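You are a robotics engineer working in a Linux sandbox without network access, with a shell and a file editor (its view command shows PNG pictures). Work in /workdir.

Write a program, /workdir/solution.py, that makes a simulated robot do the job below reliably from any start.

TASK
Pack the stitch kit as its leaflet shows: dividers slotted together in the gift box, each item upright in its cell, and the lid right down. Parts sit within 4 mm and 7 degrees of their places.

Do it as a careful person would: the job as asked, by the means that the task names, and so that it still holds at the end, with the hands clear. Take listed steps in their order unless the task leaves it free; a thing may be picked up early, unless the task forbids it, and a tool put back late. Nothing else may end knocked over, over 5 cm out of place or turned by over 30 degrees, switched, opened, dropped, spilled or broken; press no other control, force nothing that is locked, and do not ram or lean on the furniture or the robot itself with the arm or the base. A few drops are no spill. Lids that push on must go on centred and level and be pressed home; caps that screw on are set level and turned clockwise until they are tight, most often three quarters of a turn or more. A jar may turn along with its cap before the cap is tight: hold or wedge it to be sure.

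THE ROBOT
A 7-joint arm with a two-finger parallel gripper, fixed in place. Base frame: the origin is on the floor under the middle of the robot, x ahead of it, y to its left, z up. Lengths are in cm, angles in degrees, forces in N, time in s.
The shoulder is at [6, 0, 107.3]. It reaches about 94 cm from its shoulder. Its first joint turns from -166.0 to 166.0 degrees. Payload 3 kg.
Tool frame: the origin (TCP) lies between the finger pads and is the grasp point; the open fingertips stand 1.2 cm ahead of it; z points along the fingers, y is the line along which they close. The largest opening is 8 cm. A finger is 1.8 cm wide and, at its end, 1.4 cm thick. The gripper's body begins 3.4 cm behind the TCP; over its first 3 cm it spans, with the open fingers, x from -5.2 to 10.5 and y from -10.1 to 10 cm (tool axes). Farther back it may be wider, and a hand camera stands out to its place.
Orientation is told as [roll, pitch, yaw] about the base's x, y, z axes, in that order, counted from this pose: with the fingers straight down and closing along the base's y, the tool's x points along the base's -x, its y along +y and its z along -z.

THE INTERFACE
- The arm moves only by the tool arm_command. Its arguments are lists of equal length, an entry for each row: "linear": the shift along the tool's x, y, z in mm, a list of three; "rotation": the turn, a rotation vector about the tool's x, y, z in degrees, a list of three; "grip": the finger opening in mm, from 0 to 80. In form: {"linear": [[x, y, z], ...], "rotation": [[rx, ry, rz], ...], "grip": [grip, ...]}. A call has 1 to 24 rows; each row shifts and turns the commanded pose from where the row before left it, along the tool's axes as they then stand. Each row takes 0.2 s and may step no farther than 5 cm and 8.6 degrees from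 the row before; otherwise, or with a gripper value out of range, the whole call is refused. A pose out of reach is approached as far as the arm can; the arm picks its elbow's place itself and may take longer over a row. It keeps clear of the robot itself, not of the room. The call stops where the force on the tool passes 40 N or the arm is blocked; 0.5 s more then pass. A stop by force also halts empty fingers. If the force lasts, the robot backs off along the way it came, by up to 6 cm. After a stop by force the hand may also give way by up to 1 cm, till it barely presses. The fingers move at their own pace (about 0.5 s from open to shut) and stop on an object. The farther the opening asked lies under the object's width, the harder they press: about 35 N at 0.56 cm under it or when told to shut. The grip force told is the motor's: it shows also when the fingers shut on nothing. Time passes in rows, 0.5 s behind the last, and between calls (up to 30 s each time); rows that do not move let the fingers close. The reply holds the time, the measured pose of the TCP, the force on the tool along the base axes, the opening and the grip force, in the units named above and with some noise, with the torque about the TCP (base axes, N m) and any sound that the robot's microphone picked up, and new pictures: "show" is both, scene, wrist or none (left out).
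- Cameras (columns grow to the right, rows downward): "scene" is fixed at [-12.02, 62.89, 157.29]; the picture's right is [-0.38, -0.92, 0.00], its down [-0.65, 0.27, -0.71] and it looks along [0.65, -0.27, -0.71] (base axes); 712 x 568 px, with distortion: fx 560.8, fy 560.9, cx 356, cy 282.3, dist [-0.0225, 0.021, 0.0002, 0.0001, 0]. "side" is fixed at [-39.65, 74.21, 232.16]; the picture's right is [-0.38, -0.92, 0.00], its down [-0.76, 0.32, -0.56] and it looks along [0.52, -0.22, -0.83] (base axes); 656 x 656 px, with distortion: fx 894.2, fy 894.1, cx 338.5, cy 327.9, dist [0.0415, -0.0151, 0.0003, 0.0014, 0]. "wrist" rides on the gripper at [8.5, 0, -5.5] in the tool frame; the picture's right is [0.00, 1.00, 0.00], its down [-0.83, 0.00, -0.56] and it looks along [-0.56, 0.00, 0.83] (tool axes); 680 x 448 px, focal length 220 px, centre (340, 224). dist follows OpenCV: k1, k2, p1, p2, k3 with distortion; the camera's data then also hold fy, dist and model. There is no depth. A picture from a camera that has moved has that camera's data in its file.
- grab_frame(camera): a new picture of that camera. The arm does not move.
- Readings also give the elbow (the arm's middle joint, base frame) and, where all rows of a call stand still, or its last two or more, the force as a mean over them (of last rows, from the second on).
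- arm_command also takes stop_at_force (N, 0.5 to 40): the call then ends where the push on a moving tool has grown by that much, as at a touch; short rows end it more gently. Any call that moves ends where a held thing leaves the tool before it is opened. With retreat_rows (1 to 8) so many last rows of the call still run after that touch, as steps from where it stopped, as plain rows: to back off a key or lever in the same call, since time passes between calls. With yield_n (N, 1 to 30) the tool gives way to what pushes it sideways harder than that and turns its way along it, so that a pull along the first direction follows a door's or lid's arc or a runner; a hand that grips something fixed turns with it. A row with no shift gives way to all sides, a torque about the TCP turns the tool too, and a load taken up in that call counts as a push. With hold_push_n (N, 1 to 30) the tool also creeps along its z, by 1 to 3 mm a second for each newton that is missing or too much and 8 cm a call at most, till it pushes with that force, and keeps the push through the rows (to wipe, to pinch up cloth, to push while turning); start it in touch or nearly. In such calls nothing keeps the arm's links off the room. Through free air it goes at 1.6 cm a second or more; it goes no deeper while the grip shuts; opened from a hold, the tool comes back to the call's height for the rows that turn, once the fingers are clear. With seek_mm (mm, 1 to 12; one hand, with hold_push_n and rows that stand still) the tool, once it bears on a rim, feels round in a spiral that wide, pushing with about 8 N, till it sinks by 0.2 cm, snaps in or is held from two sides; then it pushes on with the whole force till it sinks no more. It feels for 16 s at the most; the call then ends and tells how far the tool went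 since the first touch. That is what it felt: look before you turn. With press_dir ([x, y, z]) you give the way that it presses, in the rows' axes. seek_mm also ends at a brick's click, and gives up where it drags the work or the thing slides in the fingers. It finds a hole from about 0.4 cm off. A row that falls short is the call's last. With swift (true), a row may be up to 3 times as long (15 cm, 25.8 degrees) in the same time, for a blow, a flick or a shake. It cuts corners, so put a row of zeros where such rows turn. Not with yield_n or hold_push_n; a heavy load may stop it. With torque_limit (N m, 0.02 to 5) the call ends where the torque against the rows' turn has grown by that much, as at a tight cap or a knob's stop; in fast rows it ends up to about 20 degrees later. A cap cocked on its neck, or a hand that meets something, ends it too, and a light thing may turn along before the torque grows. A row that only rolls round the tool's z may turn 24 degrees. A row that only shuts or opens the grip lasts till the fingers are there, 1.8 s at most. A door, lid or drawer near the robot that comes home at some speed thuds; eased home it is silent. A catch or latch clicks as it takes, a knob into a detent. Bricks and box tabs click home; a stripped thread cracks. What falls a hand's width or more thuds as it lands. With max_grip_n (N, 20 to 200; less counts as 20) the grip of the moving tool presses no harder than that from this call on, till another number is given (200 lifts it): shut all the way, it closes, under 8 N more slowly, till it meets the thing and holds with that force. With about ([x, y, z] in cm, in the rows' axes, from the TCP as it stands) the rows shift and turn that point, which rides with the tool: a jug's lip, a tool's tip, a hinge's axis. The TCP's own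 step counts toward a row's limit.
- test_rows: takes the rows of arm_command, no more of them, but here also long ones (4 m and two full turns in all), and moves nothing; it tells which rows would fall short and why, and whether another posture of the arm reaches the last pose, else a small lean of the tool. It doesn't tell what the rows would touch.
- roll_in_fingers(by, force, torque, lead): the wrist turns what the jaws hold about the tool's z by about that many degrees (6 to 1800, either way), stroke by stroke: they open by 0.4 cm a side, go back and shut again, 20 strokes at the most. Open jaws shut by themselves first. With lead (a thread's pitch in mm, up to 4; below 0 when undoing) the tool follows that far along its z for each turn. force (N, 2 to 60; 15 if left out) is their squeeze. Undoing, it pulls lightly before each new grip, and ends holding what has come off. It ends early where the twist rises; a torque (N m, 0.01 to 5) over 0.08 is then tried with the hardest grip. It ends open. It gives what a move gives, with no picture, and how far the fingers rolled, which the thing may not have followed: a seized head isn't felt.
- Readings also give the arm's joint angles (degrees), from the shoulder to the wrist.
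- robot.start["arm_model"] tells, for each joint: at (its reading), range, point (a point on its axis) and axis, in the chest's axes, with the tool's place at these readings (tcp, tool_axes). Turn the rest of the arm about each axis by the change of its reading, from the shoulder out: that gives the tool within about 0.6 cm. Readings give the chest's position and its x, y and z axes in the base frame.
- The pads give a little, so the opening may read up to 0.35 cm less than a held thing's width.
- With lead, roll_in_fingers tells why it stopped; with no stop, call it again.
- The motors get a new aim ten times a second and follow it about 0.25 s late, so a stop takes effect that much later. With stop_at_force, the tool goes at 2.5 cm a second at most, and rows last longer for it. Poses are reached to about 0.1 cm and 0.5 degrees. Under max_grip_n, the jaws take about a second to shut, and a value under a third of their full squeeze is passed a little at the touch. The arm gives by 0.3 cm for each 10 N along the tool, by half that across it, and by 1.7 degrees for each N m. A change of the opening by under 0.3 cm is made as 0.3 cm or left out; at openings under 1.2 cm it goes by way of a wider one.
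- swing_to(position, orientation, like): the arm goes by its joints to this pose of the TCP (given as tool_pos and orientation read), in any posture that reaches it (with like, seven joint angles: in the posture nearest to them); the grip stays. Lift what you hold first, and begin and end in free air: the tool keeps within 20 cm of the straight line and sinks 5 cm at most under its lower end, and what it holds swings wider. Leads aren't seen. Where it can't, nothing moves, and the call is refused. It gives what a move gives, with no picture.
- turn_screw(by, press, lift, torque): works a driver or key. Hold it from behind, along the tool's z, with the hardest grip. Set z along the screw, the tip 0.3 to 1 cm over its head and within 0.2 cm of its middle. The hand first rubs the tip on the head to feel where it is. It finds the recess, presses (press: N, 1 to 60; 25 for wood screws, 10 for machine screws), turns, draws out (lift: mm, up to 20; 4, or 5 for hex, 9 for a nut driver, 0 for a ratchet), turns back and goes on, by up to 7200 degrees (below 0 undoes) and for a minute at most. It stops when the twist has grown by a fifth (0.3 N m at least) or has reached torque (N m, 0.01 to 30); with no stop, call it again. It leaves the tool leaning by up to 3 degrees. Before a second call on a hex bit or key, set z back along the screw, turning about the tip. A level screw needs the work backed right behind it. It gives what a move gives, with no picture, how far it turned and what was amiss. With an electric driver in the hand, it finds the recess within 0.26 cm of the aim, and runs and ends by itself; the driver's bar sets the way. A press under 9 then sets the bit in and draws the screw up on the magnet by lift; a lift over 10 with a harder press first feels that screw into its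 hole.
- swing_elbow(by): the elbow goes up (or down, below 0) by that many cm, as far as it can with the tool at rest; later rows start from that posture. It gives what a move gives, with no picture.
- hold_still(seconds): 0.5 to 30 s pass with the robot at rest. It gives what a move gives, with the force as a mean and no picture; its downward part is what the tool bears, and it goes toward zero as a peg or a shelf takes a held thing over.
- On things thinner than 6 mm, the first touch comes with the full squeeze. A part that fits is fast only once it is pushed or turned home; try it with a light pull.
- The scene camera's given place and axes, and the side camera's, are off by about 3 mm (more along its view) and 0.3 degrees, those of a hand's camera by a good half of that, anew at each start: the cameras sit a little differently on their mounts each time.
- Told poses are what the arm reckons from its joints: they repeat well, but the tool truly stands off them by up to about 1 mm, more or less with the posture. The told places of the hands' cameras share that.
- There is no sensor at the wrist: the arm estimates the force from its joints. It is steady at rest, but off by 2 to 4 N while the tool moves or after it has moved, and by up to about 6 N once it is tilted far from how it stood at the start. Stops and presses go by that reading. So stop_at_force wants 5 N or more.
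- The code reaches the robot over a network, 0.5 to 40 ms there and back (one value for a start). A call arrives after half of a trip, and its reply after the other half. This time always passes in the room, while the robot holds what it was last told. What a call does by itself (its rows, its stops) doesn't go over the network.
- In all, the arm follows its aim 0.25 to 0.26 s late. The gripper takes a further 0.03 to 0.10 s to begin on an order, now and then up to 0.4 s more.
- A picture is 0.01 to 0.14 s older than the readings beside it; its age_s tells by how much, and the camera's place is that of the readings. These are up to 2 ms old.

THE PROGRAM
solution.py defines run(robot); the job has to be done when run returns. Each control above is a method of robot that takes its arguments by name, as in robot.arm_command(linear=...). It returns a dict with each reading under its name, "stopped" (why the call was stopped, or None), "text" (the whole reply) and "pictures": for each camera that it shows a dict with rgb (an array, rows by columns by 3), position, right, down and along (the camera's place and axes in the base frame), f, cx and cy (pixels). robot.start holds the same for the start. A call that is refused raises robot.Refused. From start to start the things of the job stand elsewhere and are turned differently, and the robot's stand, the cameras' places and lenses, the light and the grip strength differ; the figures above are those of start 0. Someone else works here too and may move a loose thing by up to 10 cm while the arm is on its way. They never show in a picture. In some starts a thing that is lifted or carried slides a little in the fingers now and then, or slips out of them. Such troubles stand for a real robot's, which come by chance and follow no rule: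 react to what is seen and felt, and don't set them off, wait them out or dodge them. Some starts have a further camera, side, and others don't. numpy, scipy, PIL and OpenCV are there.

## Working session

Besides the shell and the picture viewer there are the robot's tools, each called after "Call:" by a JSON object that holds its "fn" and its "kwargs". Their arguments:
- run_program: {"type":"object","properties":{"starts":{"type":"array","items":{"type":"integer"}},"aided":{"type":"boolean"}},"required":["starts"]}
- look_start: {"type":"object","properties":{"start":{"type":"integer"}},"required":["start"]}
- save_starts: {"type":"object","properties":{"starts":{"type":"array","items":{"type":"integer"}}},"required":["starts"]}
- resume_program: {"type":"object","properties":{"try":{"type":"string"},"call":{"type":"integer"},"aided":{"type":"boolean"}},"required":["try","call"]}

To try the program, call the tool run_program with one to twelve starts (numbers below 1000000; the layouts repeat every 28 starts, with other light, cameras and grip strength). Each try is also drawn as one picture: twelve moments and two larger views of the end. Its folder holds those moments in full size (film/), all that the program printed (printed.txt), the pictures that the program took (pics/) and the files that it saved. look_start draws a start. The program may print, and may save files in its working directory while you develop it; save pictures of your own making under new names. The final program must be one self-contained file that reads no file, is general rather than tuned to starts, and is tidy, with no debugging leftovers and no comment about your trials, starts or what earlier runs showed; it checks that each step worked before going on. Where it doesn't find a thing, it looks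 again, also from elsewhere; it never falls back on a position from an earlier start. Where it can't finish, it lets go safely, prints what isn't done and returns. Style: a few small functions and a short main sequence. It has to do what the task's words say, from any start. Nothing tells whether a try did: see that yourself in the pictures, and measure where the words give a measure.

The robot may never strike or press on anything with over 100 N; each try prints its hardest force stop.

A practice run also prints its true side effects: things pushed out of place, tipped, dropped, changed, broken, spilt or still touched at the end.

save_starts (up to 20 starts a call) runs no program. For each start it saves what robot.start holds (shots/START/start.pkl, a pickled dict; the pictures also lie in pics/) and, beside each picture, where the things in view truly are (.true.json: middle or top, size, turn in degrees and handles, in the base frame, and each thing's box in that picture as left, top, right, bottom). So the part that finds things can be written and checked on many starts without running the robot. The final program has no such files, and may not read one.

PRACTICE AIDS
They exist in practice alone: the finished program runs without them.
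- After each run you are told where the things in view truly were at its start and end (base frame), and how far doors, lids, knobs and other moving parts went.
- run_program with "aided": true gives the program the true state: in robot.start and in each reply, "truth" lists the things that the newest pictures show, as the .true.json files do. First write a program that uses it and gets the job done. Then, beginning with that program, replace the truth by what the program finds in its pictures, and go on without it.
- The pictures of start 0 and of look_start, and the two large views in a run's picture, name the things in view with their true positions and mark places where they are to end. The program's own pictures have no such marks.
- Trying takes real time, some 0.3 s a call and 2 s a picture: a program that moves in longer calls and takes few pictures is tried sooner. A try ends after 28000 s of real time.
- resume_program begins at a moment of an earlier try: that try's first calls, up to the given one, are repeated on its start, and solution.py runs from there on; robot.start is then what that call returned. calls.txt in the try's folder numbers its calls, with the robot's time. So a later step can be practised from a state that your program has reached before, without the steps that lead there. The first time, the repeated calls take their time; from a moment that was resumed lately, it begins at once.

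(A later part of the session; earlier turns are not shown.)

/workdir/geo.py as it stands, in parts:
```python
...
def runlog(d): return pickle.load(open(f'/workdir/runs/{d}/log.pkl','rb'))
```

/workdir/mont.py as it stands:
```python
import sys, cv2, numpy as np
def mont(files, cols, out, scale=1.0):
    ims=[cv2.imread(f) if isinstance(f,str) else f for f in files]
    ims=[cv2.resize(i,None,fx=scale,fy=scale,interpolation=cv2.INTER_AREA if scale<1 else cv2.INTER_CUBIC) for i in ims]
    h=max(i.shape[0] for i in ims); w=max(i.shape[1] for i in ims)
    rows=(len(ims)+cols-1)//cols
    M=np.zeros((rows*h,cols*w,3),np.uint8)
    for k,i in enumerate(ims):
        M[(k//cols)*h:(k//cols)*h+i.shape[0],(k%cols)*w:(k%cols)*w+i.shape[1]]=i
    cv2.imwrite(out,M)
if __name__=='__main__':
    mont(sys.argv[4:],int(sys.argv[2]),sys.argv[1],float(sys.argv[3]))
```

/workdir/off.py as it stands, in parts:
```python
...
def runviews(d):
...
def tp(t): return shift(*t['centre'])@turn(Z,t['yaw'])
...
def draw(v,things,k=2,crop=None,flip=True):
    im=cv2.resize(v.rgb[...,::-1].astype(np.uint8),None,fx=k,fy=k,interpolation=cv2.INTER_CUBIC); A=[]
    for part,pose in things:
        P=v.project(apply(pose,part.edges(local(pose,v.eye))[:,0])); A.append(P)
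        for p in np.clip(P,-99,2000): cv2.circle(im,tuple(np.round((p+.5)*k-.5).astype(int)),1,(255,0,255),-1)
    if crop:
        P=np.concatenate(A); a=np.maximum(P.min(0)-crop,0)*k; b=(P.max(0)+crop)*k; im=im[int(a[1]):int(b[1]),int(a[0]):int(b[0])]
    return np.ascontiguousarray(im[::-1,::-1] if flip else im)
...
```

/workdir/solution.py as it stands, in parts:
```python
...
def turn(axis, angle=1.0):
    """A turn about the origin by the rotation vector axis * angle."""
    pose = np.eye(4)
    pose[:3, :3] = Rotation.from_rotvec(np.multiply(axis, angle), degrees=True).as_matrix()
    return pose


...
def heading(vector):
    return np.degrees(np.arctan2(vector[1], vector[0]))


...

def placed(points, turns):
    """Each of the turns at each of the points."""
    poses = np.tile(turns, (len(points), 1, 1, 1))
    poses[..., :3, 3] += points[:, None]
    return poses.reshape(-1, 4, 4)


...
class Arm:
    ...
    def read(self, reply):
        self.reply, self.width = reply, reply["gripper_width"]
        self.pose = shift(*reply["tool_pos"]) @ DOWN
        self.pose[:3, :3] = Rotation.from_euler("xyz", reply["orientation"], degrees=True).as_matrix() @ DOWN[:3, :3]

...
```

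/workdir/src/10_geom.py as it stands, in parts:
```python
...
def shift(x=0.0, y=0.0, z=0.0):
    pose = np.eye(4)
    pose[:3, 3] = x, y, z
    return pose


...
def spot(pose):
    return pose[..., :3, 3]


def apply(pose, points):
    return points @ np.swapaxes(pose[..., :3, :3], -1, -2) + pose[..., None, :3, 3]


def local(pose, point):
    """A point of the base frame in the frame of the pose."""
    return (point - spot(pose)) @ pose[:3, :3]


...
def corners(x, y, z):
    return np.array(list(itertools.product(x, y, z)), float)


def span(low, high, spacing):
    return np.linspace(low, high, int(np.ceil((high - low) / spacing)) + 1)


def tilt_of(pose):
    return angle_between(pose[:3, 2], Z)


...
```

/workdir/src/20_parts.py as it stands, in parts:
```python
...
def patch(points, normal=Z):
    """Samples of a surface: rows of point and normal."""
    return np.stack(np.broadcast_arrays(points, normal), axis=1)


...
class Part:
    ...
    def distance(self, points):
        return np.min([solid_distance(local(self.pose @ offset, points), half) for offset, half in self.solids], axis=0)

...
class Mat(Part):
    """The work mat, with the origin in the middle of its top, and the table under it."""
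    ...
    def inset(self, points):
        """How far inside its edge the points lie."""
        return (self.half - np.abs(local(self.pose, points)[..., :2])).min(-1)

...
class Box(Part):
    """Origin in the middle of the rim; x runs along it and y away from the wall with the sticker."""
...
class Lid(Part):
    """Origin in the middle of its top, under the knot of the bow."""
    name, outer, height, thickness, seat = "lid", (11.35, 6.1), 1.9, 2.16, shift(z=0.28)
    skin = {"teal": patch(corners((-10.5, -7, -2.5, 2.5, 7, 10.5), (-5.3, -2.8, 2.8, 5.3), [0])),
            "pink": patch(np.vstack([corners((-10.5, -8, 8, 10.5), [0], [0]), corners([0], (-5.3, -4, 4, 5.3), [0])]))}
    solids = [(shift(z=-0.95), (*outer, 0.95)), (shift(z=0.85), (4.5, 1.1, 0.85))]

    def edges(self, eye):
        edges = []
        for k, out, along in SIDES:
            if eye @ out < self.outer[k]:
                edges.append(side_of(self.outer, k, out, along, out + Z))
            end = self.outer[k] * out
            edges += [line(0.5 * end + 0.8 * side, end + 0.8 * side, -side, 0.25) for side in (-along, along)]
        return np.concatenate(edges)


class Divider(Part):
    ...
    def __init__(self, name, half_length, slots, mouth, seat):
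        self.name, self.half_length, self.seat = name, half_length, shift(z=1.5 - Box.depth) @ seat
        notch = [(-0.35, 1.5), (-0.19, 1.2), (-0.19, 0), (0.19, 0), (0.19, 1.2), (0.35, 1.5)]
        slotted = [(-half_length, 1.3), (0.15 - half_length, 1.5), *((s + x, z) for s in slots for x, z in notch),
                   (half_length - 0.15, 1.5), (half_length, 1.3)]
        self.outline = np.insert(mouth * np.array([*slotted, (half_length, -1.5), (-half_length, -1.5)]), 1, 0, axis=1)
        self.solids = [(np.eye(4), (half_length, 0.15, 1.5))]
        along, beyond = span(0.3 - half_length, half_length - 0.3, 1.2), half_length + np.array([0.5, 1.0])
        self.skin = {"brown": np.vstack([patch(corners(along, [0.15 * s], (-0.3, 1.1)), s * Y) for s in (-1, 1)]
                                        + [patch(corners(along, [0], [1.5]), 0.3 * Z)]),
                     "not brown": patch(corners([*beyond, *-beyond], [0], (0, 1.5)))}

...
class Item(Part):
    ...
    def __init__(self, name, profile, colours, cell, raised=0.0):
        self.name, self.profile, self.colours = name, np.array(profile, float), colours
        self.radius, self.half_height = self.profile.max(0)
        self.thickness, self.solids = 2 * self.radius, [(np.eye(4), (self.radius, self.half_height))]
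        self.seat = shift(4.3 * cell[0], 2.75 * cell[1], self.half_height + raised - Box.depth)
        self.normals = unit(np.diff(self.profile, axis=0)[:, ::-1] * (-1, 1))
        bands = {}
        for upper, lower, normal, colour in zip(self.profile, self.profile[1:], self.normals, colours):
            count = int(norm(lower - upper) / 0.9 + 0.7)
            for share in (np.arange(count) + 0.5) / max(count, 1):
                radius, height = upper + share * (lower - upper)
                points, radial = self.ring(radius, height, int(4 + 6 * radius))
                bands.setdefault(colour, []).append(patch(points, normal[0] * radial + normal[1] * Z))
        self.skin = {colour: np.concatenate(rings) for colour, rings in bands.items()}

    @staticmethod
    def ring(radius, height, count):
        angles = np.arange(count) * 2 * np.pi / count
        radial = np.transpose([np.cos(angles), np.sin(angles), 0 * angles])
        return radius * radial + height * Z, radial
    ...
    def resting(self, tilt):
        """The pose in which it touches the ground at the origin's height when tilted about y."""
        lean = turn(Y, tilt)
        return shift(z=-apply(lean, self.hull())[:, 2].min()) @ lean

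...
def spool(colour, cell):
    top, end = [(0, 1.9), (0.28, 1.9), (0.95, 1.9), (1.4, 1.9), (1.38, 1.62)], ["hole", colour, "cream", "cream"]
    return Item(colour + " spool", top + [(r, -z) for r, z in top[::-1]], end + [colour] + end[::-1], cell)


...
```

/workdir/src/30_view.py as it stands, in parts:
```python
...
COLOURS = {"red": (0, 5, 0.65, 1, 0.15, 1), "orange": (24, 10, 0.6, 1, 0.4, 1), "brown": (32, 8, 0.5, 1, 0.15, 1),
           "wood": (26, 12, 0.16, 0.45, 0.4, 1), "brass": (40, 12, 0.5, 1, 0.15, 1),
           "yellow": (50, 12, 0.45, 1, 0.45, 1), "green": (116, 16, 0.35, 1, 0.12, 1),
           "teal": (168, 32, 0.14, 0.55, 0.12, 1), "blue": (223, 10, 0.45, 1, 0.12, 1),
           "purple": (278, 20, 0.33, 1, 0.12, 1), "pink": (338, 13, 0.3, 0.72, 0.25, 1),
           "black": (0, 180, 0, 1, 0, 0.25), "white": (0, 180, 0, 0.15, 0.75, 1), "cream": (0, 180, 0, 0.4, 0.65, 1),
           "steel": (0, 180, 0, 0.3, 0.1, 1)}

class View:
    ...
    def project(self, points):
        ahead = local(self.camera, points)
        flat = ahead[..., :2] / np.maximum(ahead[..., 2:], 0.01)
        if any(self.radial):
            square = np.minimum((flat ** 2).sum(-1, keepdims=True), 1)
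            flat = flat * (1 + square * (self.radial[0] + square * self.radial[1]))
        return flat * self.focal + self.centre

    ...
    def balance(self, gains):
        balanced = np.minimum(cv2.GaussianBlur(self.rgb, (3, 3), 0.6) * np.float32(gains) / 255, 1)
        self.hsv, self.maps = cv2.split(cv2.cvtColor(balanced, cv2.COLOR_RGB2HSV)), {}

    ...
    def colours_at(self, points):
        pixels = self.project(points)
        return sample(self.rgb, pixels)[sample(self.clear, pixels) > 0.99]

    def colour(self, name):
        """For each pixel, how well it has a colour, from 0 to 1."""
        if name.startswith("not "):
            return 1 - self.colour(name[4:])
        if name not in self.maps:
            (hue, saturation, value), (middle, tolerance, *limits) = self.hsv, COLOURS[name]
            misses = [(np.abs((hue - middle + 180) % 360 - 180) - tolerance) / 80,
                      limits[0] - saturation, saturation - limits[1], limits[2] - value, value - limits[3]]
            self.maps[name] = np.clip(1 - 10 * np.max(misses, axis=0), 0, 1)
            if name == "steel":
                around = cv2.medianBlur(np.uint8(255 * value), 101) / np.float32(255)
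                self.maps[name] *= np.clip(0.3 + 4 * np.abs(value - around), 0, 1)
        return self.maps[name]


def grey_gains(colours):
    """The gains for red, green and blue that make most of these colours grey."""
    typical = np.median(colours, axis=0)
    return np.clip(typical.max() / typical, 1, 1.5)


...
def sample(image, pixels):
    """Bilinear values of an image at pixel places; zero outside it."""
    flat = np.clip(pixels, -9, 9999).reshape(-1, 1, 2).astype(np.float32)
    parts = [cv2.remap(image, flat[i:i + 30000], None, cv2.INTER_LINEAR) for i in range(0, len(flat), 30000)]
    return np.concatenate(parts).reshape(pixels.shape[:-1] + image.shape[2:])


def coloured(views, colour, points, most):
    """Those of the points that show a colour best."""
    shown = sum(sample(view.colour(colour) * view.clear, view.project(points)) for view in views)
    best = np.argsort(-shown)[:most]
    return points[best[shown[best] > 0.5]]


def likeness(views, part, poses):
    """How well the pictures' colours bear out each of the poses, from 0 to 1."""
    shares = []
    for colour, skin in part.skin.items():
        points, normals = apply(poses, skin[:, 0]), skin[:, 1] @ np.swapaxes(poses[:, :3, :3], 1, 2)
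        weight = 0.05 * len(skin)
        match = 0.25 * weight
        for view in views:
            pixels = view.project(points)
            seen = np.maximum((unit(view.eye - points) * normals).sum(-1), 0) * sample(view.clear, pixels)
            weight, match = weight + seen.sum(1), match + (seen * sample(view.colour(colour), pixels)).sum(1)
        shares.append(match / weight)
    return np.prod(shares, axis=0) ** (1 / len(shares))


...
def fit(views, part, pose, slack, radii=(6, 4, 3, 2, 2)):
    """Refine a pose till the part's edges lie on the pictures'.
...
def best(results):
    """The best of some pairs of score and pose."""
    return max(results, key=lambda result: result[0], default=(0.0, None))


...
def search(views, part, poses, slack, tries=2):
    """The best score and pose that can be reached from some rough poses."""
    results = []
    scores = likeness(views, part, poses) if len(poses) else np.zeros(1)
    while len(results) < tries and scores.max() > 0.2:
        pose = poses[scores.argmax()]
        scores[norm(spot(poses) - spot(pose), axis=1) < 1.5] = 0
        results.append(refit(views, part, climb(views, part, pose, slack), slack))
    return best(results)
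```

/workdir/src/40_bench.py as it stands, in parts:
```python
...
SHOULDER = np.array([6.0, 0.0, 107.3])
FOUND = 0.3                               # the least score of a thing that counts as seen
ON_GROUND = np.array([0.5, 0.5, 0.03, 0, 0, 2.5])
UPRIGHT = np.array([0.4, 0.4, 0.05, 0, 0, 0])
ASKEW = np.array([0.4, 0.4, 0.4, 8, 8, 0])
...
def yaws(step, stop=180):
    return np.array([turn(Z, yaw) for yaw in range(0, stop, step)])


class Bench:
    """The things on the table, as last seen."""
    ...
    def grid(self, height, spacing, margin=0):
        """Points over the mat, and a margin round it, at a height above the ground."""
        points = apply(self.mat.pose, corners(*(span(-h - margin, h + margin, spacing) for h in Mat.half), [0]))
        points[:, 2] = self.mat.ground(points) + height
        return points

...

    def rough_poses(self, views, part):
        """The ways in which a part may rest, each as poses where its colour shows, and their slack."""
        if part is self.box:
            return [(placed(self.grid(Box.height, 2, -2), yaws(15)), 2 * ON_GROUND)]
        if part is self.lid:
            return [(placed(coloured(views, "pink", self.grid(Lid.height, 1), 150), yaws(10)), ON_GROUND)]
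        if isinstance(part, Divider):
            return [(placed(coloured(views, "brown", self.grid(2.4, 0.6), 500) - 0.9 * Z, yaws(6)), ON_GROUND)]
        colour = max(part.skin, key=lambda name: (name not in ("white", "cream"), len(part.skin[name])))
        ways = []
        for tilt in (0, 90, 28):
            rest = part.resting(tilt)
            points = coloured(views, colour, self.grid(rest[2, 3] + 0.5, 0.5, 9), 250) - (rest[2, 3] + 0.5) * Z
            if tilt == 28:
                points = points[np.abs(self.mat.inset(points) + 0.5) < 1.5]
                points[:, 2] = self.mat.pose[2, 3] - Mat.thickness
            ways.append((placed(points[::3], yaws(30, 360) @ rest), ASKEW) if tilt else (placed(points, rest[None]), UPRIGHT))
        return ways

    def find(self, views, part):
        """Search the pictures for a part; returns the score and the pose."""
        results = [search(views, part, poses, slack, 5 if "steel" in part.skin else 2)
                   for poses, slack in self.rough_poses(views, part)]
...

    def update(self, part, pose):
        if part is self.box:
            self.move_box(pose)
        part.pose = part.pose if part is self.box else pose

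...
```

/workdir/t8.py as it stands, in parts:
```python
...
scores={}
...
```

```bash
cd /workdir && sed -i 's/\["hole", colour/["black", colour/; s|/ 0.9 + 0.7)|/ 0.9 + 0.6)|' src/20_parts.py && cat src/*.py > solution.py && python3 t8.py 006_start1 006_start5 006_start8 006_start18 006_start26 006_start27
```

```text
006_start1 box [ 0.14 -0.06  0.01  0.03] mat [ 0.14 -1.71 -4.59 -0.06] leaf [-3.31 23.95 -0.74] [1.   1.06 1.26] 3.6
  lid 0.82 [  26.59    6.92 -179.91] div [np.float64(0.24), np.float64(0.45)] [None, (22.8, -9.1), (28.1, -9.1), (17.6, -9.1), (33.3, -9.1)] 19.3
   purple 0.75 e0.1 t0/0; blue 0.70 e0.1 t0/0; green 0.71 e0.2 t0/0; yellow 0.72 e0.1 t0/0; red 0.70 e0.1 t0/0; pin 0.31 e50.5 t55/0; tape 0.70 e0.2 t28/26; thimble 0.45 e0.1 t0/0; bead 0.79 e0.1 t0/0; black 0.64 e0.1 t0/0; white 0.72 e-1.0 t0/
006_start5 box [-0.04  0.02  0.15  0.11] mat [-0.21 -1.49 -4.45  0.04] leaf [-3.03 23.16 -6.31] [1.   1.01 1.16] 3.3
  lid 0.79 [  26.33    7.06 -179.99] div [np.float64(0.43), np.float64(0.6)] [(-0.0, -13.5), (27.8, -8.9), (22.6, -8.9), (17.4, -8.9), (33.0, -8.9)] 19.6
   purple 0.66 e0.2 t0/0; blue 0.62 e0.2 t0/0; green 0.63 e0.1 t0/0; yellow 0.68 e0.2 t0/0; red 0.63 e0.1 t0/0; pin 0.66 e0.2 t0/0; tape 0.64 e0.3 t0/0; thimble 0.61 e0.2 t96/96; bead 0.69 e0.3 t0/0; black 0.60 e0.2 t0/0; white 0.72 e-1.0 t0/
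006_start8 box [ 0.14  0.09 -0.11 -0.  ] mat [ 0.15 -1.54 -4.71 -0.06] leaf [ 1.42 22.29 -8.75] [1.   1.01 1.18] 4.2
  lid 0.84 [  26.65    7.13 -179.96] div [np.float64(0.47), np.float64(0.55)] [(0.1, -13.5), (28.1, -8.9), (22.9, -8.9), (17.7, -8.9), (33.3, -8.9)] 22.6
   purple spool MISSING 0.26; blue 0.62 e0.1 t0/0; green 0.67 e0.2 t0/0; yellow 0.78 e0.2 t0/0; red 0.67 e0.1 t0/0; pin 0.35 e20.0 t0/0; tape 0.62 e0.1 t0/0; thimble 0.35 e0.2 t0/0; bead 0.51 e0.3 t76/90; black 0.59 e0.2 t0/0; white 0.81 e-1.0 t0/
006_start18 box [ 0.1  -0.    0.07 -0.  ] mat [ 0.06 -1.43 -4.53  0.24] leaf [ 2.84 22.66 10.82] [1.02 1.   1.07] 3.7
  lid 0.6 [  26.66    7.04 -179.96] div [np.float64(0.26), np.float64(0.45)] [None, (28.2, -9.1), (22.9, -9.0), (17.7, -9.0), (33.4, -9.1)] 20.1
   purple 0.71 e0.2 t0/0; blue 0.69 e0.1 t0/0; green 0.70 e0.1 t0/0; yellow 0.76 e0.1 t0/0; red 0.43 e0.2 t91/90; pin 0.34 e14.0 t66/0; tape 0.75 e0.2 t0/0; thimble 0.66 e0.2 t0/0; bead 0.57 e0.1 t0/0; black 0.62 e0.2 t0/0; white 0.63 e-1.0 t27/
006_start26 box [ 0.03 -0.02 -0.01  0.07] mat [-0.92 -1.62 -4.61 -0.02] leaf [ -7.05  23.68 -17.42] [1.   1.14 1.33] 4.2Traceback (most recent call last):
  File "/workdir/t8.py", line 19, in <module>
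    print('  lid',round(scores['lid'],2),pv(inv(tb)@b.lid.pose)[[0,1,5]],'div',[round(scores[k],2) for k in('long divider','short divider')],[None if p.pose is None else tuple(local(tb,spot(p.pose))[:2].round(1).tolist()) for p in b.dividers],round(time.time()-t0,1))
                                            ~~~~~~~^~~~~~~~~~~
ValueError: matmul: Input operand 1 does not have enough dimensions (has 0, gufunc core with signature (n?,k),(k,m?)->(n?,m?) requires 1)
```

```bash
cd /workdir && cat >> off.py <<'EOF'
def prep(d,idx=slice(1,4)):
    V=runviews(d); T=geo.runlog(d)[0][2]['truth']; views=[V[k] for k in list(V)[idx]]
    b=Bench(); tb=tp(T[0])@shift(z=2.3); b.box.pose=tb
    ring=apply(b.box.pose,corners(span(-25,25,2),span(-14,10,2),[-4.6])); ring=ring[b.box.distance(ring)>3]
    g=grey_gains(np.concatenate([v.colours_at(ring) for v in views]))
    for v in V.values(): v.balance(g)
    b.mat.pose=tb@shift(0,-1.6,-4.6)
    return V,T,views,b
def crop(v,part,pose,col,k=4,m=28):
    c=v.project(spot(pose)).round().astype(int)
    if not(0<c[0]<680 and 0<c[1]<448): return np.zeros((2*m*k,4*m*k,3),np.uint8)
    im=draw(v,[(part,pose)],k,flip=False); mp=cv2.resize(cv2.cvtColor(np.uint8(255*v.colour(col)*v.clear),cv2.COLOR_GRAY2BGR),None,fx=k,fy=k)
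    f=lambda a:cv2.getRectSubPix(a,(2*m*k,2*m*k),tuple((c*k).astype(float)))[::-1,::-1]
    return np.hstack([f(im),f(mp)])
EOF
cat > t9.py <<'EOF'
from off import *
ims=[]
for d,name,col in [('006_start1','pin tin','steel'),('006_start8','pin tin','steel'),('006_start18','pin tin','steel'),('006_start26','pin tin','steel'),('006_start1','long divider','brown'),('006_start18','long divider','brown'),('006_start26','lid','teal')]:
    V,T,views,b=prep(d); p=[x for x in b.items+b.dividers+[b.lid] if x.name==name][0]
    pose=tp([x for x in T if name in x['name']][0]) if name!='lid' else b.box.pose@shift(26.5,7,-2.7)
    q,f=fit(views,p,pose,UPRIGHT); print(d,name,round(q,2),likeness(views,p,f[None]),[round(fit([v],p,pose,UPRIGHT)[0],2) for v in views],[round(likeness([v],p,f[None])[0],2) for v in views])
    ims+=[crop(v,p,f,col,3,28) for v in views]
mont(ims,3,'v/a.png',1.2)
EOF
python3 t9.py
```

```text
006_start1 pin tin 0.8 [0.94] [np.float64(0.8), np.float64(0.8), np.float64(0.0)] [np.float64(0.89), np.float64(0.88), np.float64(0.25)]
006_start8 pin tin 0.8 [0.83] [np.float64(0.85), np.float64(0.85), np.float64(0.0)] [np.float64(0.88), np.float64(0.7), np.float64(0.25)]
006_start18 pin tin 0.7 [0.94] [np.float64(0.77), np.float64(0.83), np.float64(0.67)] [np.float64(0.89), np.float64(0.89), np.float64(0.6)]
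006_start26 pin tin 0.72 [0.78] [np.float64(0.77), np.float64(0.68), np.float64(0.0)] [np.float64(0.87), np.float64(0.61), np.float64(0.25)]
006_start1 long divider 0.52 [0.68] [np.float64(0.47), np.float64(0.57), np.float64(0.56)] [np.float64(0.54), np.float64(0.64), np.float64(0.68)]
006_start18 long divider 0.53 [0.61] [np.float64(0.49), np.float64(0.69), np.float64(0.57)] [np.float64(0.5), np.float64(0.56), np.float64(0.65)]
006_start26 lid 0.9 [0.37] [np.float64(0.58), np.float64(0.92), np.float64(0.9)] [np.float64(0.16), np.float64(0.13), np.float64(0.5)]
```

View /workdir/v/a.png

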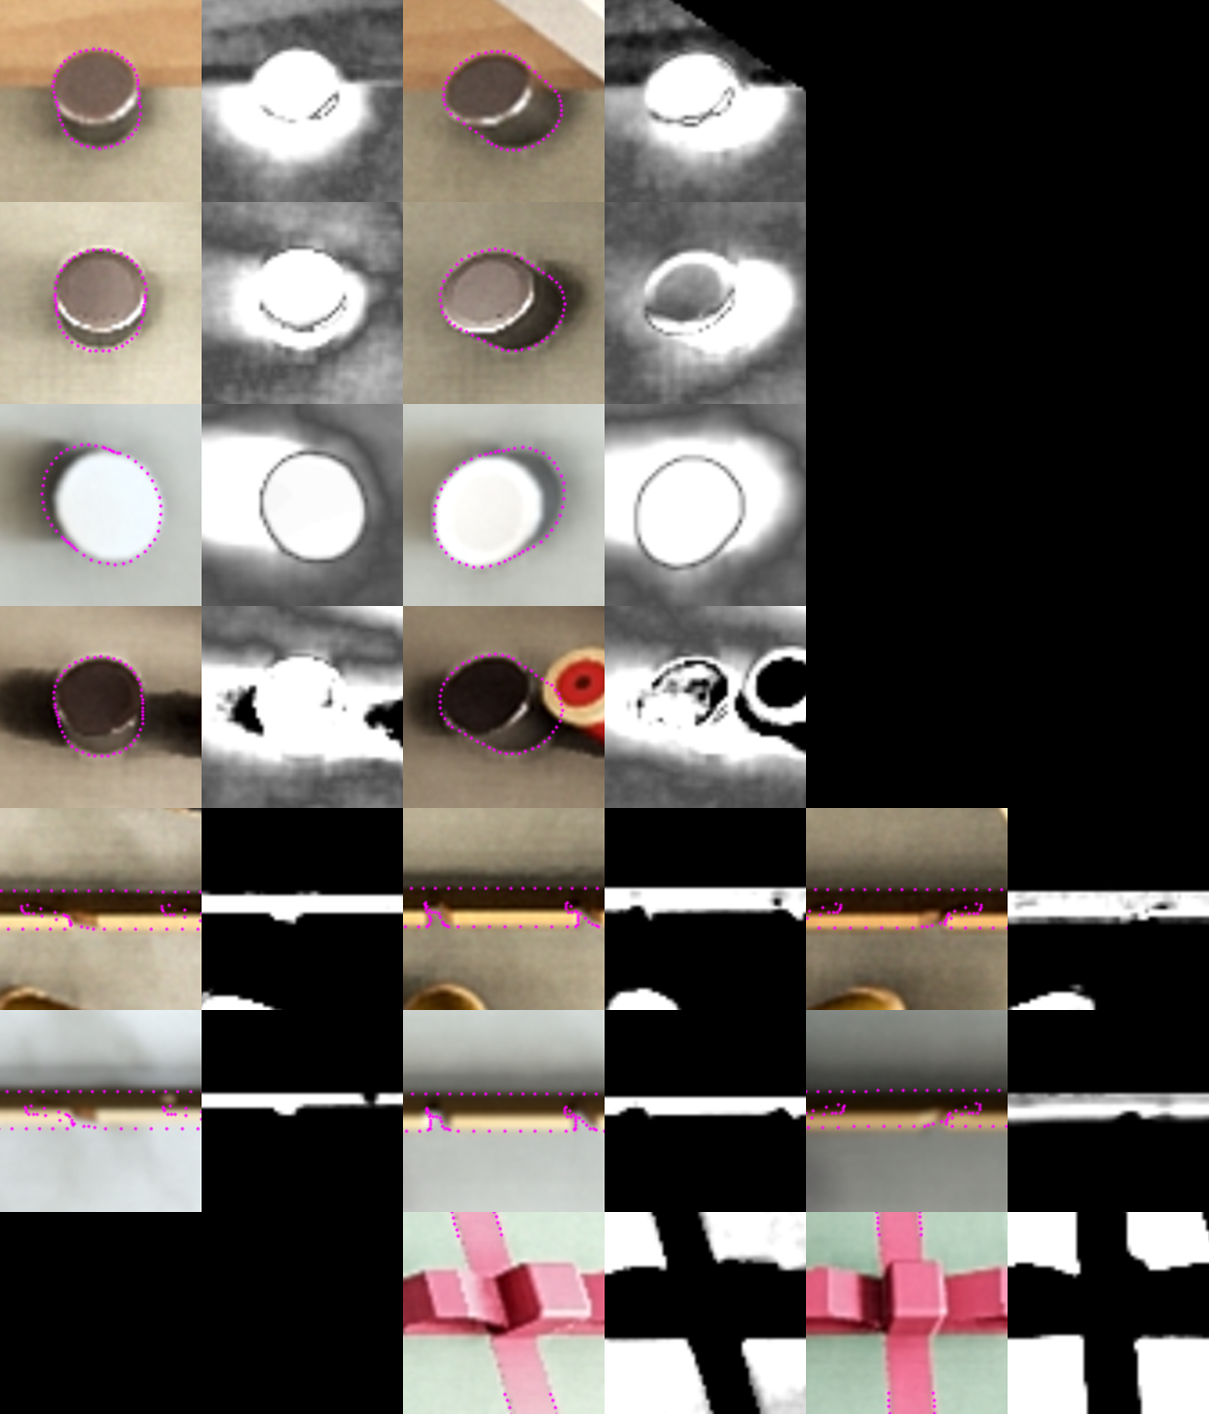

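```bash
cd /workdir && python3 - <<'EOF'
s=open('src/30_view.py').read()
a=s.index('        if name not in self.maps:'); b=s.index('        return self.maps[name]')
s=s[:a]+'''        if name == "edge" and name not in self.maps:
            slopes = [cv2.Sobel(self.hsv[2] ** 0.5, -1, *order) for order in ((1, 0), (0, 1))]
            self.maps[name] = cv2.GaussianBlur(np.clip(6 * np.hypot(*slopes) - 0.4, 0, 1), (3, 3), 0)
        if name not in self.maps:
            (hue, saturation, value), (middle, tolerance, *limits) = self.hsv, COLOURS[name]
            misses = [(np.abs((hue - middle + 180) % 360 - 180) - tolerance) / 80,
                      limits[0] - saturation, saturation - limits[1], limits[2] - value, value - limits[3]]
            self.maps[name] = np.clip(1 - 10 * np.max(misses, axis=0), 0, 1)
'''+s[b:]
s=s.replace('"steel": (0, 180, 0, 0.3, 0.1, 1)}','"steel": (0, 180, 0, 0.35, 0, 1), "ribbon": (332, 22, 0.2, 0.8, 0.25, 1)}')
a=s.index('def coloured'); b=s.index('def likeness')
s=s[:a]+'''def coloured(views, colour, points):
    """Those of the points that show a colour in most of the pictures that see them."""
    shown = sum(sample((view.colour(colour) - 0.4) * view.clear, view.project(points)) for view in views)
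    return points[shown > 0]


'''+s[b:]
s=s.replace('''    shares = []
    for colour, skin in part.skin.items():''','''    if len(poses) > 3000:
        return np.concatenate([likeness(views, part, some) for some in np.array_split(poses, 2)])
    shares = []
    for colour, skin in part.skin.items():''')
s=s.replace('''    scores = likeness(views, part, poses) if len(poses) else np.zeros(1)
    while len(results) < tries and scores.max() > 0.2:''','''    scores = likeness(views, part, poses)
    while len(results) < tries and scores.max(initial=0) > 0.2:''')
s=s.replace("for i in range(0, len(flat), 30000)]\n    return np.concatenate(parts)","for i in range(0, len(flat), 30000)]\n    return np.concatenate(parts or [[]])")
open('src/30_view.py','w').write(s)
s=open('src/20_parts.py').read()
s=s.replace('"pink": patch(np.vstack([corners((-10.5','"ribbon": patch(np.vstack([corners((-10.5')
s=s.replace('''        self.skin = {"brown": np.vstack([patch(corners(along, [0.15 * s], (-0.3, 1.1)), s * Y) for s in (-1, 1)]
                                        + [patch(corners(along, [0], [1.5]), 0.3 * Z)]),''','''        self.skin = {"brown": np.vstack([patch(corners(along, [0.15 * s], (-0.5, 0.8)), s * Y) for s in (-1, 1)]),''')
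s=s.replace('''        self.skin = {colour: np.concatenate(rings) for colour, rings in bands.items()}
''','''        self.skin = {colour: np.concatenate(rings) for colour, rings in bands.items()}
        self.colour = min(self.skin, key=lambda colour: colour in ("white", "cream"))
        if self.colour == "steel":    # it mirrors its surroundings, so it shows by its rim alone
            self.skin["edge"] = patch(self.ring(self.radius, self.half_height, 20)[0])
            self.skin["not edge"] = patch(self.ring(0.5 * self.radius, self.half_height, 8)[0])
''')
s=s.replace("def placed","def placed")
open('src/20_parts.py','w').write(s)
s=open('src/40_bench.py').read()
a=s.index('    def rough_poses'); b=s.index('    def update')
s=s[:a]+'''    def rough_poses(self, views, part):
        """The ways in which a part may rest: for each, poses at which its colour shows and their slack."""
        square = turn(Z, heading(self.mat.pose[:3, 0]))
        if part is self.box:
            return [(placed(self.grid(Box.height, 2, -2), square @ yaws(15)), 2 * ON_GROUND)]
        if part is self.lid:
            return [(placed(coloured(views, "ribbon", self.grid(Lid.height, 1)), square @ yaws(10)), ON_GROUND)]
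        if isinstance(part, Divider):
            return [(placed(coloured(views, "brown", self.grid(1.5, 0.5)), square @ yaws(10)), ON_GROUND)]
        upright = placed(coloured(views, part.colour, self.grid(part.half_height, 0.5, 9)), square[None])
        points = spot(upright[np.argsort(-likeness(views, part, upright))[:300]]) - part.half_height * Z
        on_edge = points[np.abs(self.mat.inset(points) + 0.3) < 1.5] * (1, 1, 0) + Z * (self.mat.pose[2, 3] - Mat.thickness)
        return [(placed(points, part.resting(0)[None]), UPRIGHT),
                (placed(points[::2], yaws(30, 360) @ part.resting(90)), ASKEW),
                (placed(on_edge, yaws(30, 360) @ part.resting(28)), ASKEW)]

    def find(self, views, part):
        """Search the pictures for a part; returns the score and the pose."""
        results = [search(views, part, poses, slack) for poses, slack in self.rough_poses(views, part)]
        return best((score * (0.88 if i else 1), pose) for i, (score, pose) in enumerate(results))

'''+s[b:]
s=s.replace("FOUND = 0.3 ","FOUND = 0.25")
open('src/40_bench.py','w').write(s)
EOF
cat src/*.py > solution.py && python3 t8.py 006_start1 006_start5 006_start8 006_start18 006_start26 006_start27 | sed 's/np.float64//g'
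```

```text
006_start1 box [ 0.14 -0.06  0.01  0.03] mat [ 0.14 -1.71 -4.59 -0.06] leaf [-3.31 23.95 -0.74] [1.   1.06 1.26] 2.6
  lid 0.87 [  26.6     6.92 -179.92] div [(0.45), (0.5)] [(0.1, -13.6), (22.8, -9.0), (17.6, -9.1), (28.1, -9.1), (33.2, -9.1)] 13.4
   purple 0.75 e0.1 t0/0; blue 0.70 e0.1 t0/0; green 0.71 e0.2 t0/0; yellow 0.72 e0.1 t0/0; red 0.70 e0.1 t0/0; pin 0.76 e0.1 t0/0; tape 0.70 e0.2 t28/26; thimble 0.45 e0.1 t0/0; bead 0.80 e0.1 t0/0; black 0.64 e0.1 t0/0; white 0.72 e-1.0 t0/
006_start5 box [-0.04  0.02  0.15  0.11] mat [-0.21 -1.49 -4.45  0.04] leaf [-3.03 23.16 -6.31] [1.   1.01 1.16] 2.6
  lid 0.86 [26.34  7.07  0.01] div [(0.54), (0.65)] [(-0.0, -13.5), (22.6, -8.9), (17.4, -8.9), (27.8, -8.9), (33.0, -8.9)] 14.9
   purple 0.66 e0.2 t0/0; blue 0.62 e0.2 t0/0; green 0.63 e0.1 t0/0; yellow 0.69 e0.2 t0/0; red 0.63 e0.1 t0/0; pin 0.64 e0.2 t0/0; tape 0.63 e0.3 t0/0; thimble 0.61 e0.2 t94/96; bead 0.69 e0.3 t0/0; black 0.60 e0.2 t0/0; white 0.72 e-1.0 t0/
006_start8 box [ 0.14  0.09 -0.11 -0.  ] mat [ 0.15 -1.54 -4.71 -0.06] leaf [ 1.42 22.29 -8.75] [1.   1.01 1.18] 2.6
  lid 0.85 [26.66  7.13  0.03] div [(0.58), (0.59)] [(0.1, -13.4), (17.6, -8.9), (22.9, -8.9), (28.1, -8.9), (33.3, -8.9)] 16.1
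   purple 0.57 e0.3 t91/90; blue 0.62 e0.1 t0/0; green 0.67 e0.2 t0/0; yellow 0.78 e0.2 t0/0; red 0.67 e0.1 t0/0; pin 0.71 e0.1 t0/0; tape 0.62 e0.1 t0/0; thimble 0.35 e0.2 t0/0; bead 0.51 e0.2 t80/90; black 0.59 e0.2 t0/0; white 0.81 e-1.0 t0/
006_start18 box [ 0.1  -0.    0.07 -0.  ] mat [ 0.06 -1.43 -4.53  0.24] leaf [ 2.84 22.66 10.82] [1.02 1.   1.07] 2.6
  lid 0.73 [26.67  7.05  0.05] div [(0.3), (0.13)] [(22.9, -3.7), (28.2, -9.1), (17.7, -9.0), (33.4, -9.1), None] 15.7
   purple 0.71 e0.2 t0/0; blue 0.69 e0.1 t0/0; green 0.70 e0.1 t0/0; yellow 0.76 e0.1 t0/0; red 0.43 e0.2 t91/90; pin 0.66 e0.2 t0/0; tape 0.75 e0.2 t0/0; thimble 0.49 e63.8 t97/0; bead 0.58 e0.1 t0/0; black 0.62 e0.2 t0/0; white 0.64 e-1.0 t27/
006_start26 box [ 0.03 -0.02 -0.01  0.07] mat [-0.92 -1.62 -4.61 -0.02] leaf [ -7.05  23.68 -17.42] [1.   1.14 1.33] 2.5
  lid 0.63 [26.52  6.97  0.  ] div [(0.43), (0.16)] [(0.1, -13.5), (17.6, -9.0), (22.9, -9.0), (28.0, -9.0), None] 14.6
   purple 0.63 e0.1 t0/0; blue 0.63 e0.2 t94/90; green 0.68 e0.1 t0/0; yellow 0.71 e0.1 t0/0; red 0.72 e0.1 t0/0; pin 0.67 e0.2 t0/0; tape 0.75 e0.1 t0/0; thimble 0.73 e0.1 t0/0; bead 0.49 e0.2 t88/90; black spool MISSING 0.24; white 0.91 e-1.0 t0/
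006_start27 box [-0.11 -0.08 -0.04  0.11] mat [-0.13 -1.68 -4.64  0.14] leaf [16.67 25.74 13.92] [1.   1.06 1.22] 2.5
  lid 0.86 [  26.35    6.96 -179.96] div [(0.44), (0.46)] [(-0.1, -13.6), (17.4, -9.1), (22.6, -9.0), (27.9, -9.0), (33.0, -9.1)] 14.4
   purple 0.66 e0.1 t0/0; blue 0.61 e0.1 t0/0; green 0.69 e0.1 t0/0; yellow 0.70 e0.2 t0/0; red 0.29 e1.1 t41/90; pin 0.49 e42.2 t16/28; tape measure MISSING 0.15; thimble 0.38 e1.2 t67/0; bead 0.82 e0.2 t0/0; black 0.51 e0.2 t0/0; white tin MISSING 0.18
```

```bash
cd /workdir && cat > t9.py <<'EOF'
from off import *
ims=[]
for d,name,col in [('006_start18','long divider','brown'),('006_start26','black spool','black'),('006_start27','tape measure','orange'),('006_start27','thimble','brass'),('006_start8','thimble','brass'),('006_start27','pin tin','edge')]:
    V,T,views,b=prep(d); p=[x for x in b.items+b.dividers+[b.lid] if x.name==name][0]
    t=[x for x in T if all(w in x['name'] for w in name.split())][0]; pose=tp(t)
    if t['tilt']>5: pose=max((pose@turn(Z,a)@turn(Y,t['tilt']) for a in range(0,360,15)),key=lambda q:fit(views,p,q,UPRIGHT)[0])
    q,f=fit(views,p,pose,UPRIGHT); print(d,name,round(q,2),likeness(views,p,f[None]),np.array([fit([v],p,pose,UPRIGHT)[0] for v in views]),np.array([likeness([v],p,f[None])[0] for v in views]))
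    s,f2=b.find(views,p); print('   find',s,local(f,spot(f2)),tilt_of(f2))
    ims+=[crop(v,p,f,col,3,28) for v in views]
mont(ims,3,'v/a.png',1.2)
EOF
python3 t9.py
```

```text
006_start18 long divider 0.53 [0.78] [0.49 0.69 0.57] [0.58 0.78 0.73]
   find 0.4094449100926561 [0.01 0.01 0.04] 0.00011471426747741771
006_start26 black spool 0.83 [0.83] [0.8  0.62 0.81] [0.66 0.84 0.83]
   find 0.6920292554701069 [0. 0. 0.] 0.00011459665254114654
006_start27 tape measure 0.81 [0.59] [0.88 0.86 0.2 ] [0.57 0.59 0.25]
   find 0.1288432387761793 [27.07 38.58  0.68] 89.36906399934247
006_start27 thimble 0.85 [0.44] [0.87 0.87 0.  ] [0.36 0.49 0.25]
   find 0.5267984021946734 [  0.97 -25.33  -0.57] 67.18016551143462
006_start8 thimble 0.73 [0.45] [0.56 0.73 0.89] [0.23 0.22 0.75]
   find 0.3459792409661349 [-23.12 -42.68  -0.42] 89.94897603280933
006_start27 pin tin 0.59 [0.91] [0.62 0.6  0.59] [0.85 0.86 0.87]
   find 0.4565320691084504 [-20.45 -34.8  -10.74] 33.338932099766936
```

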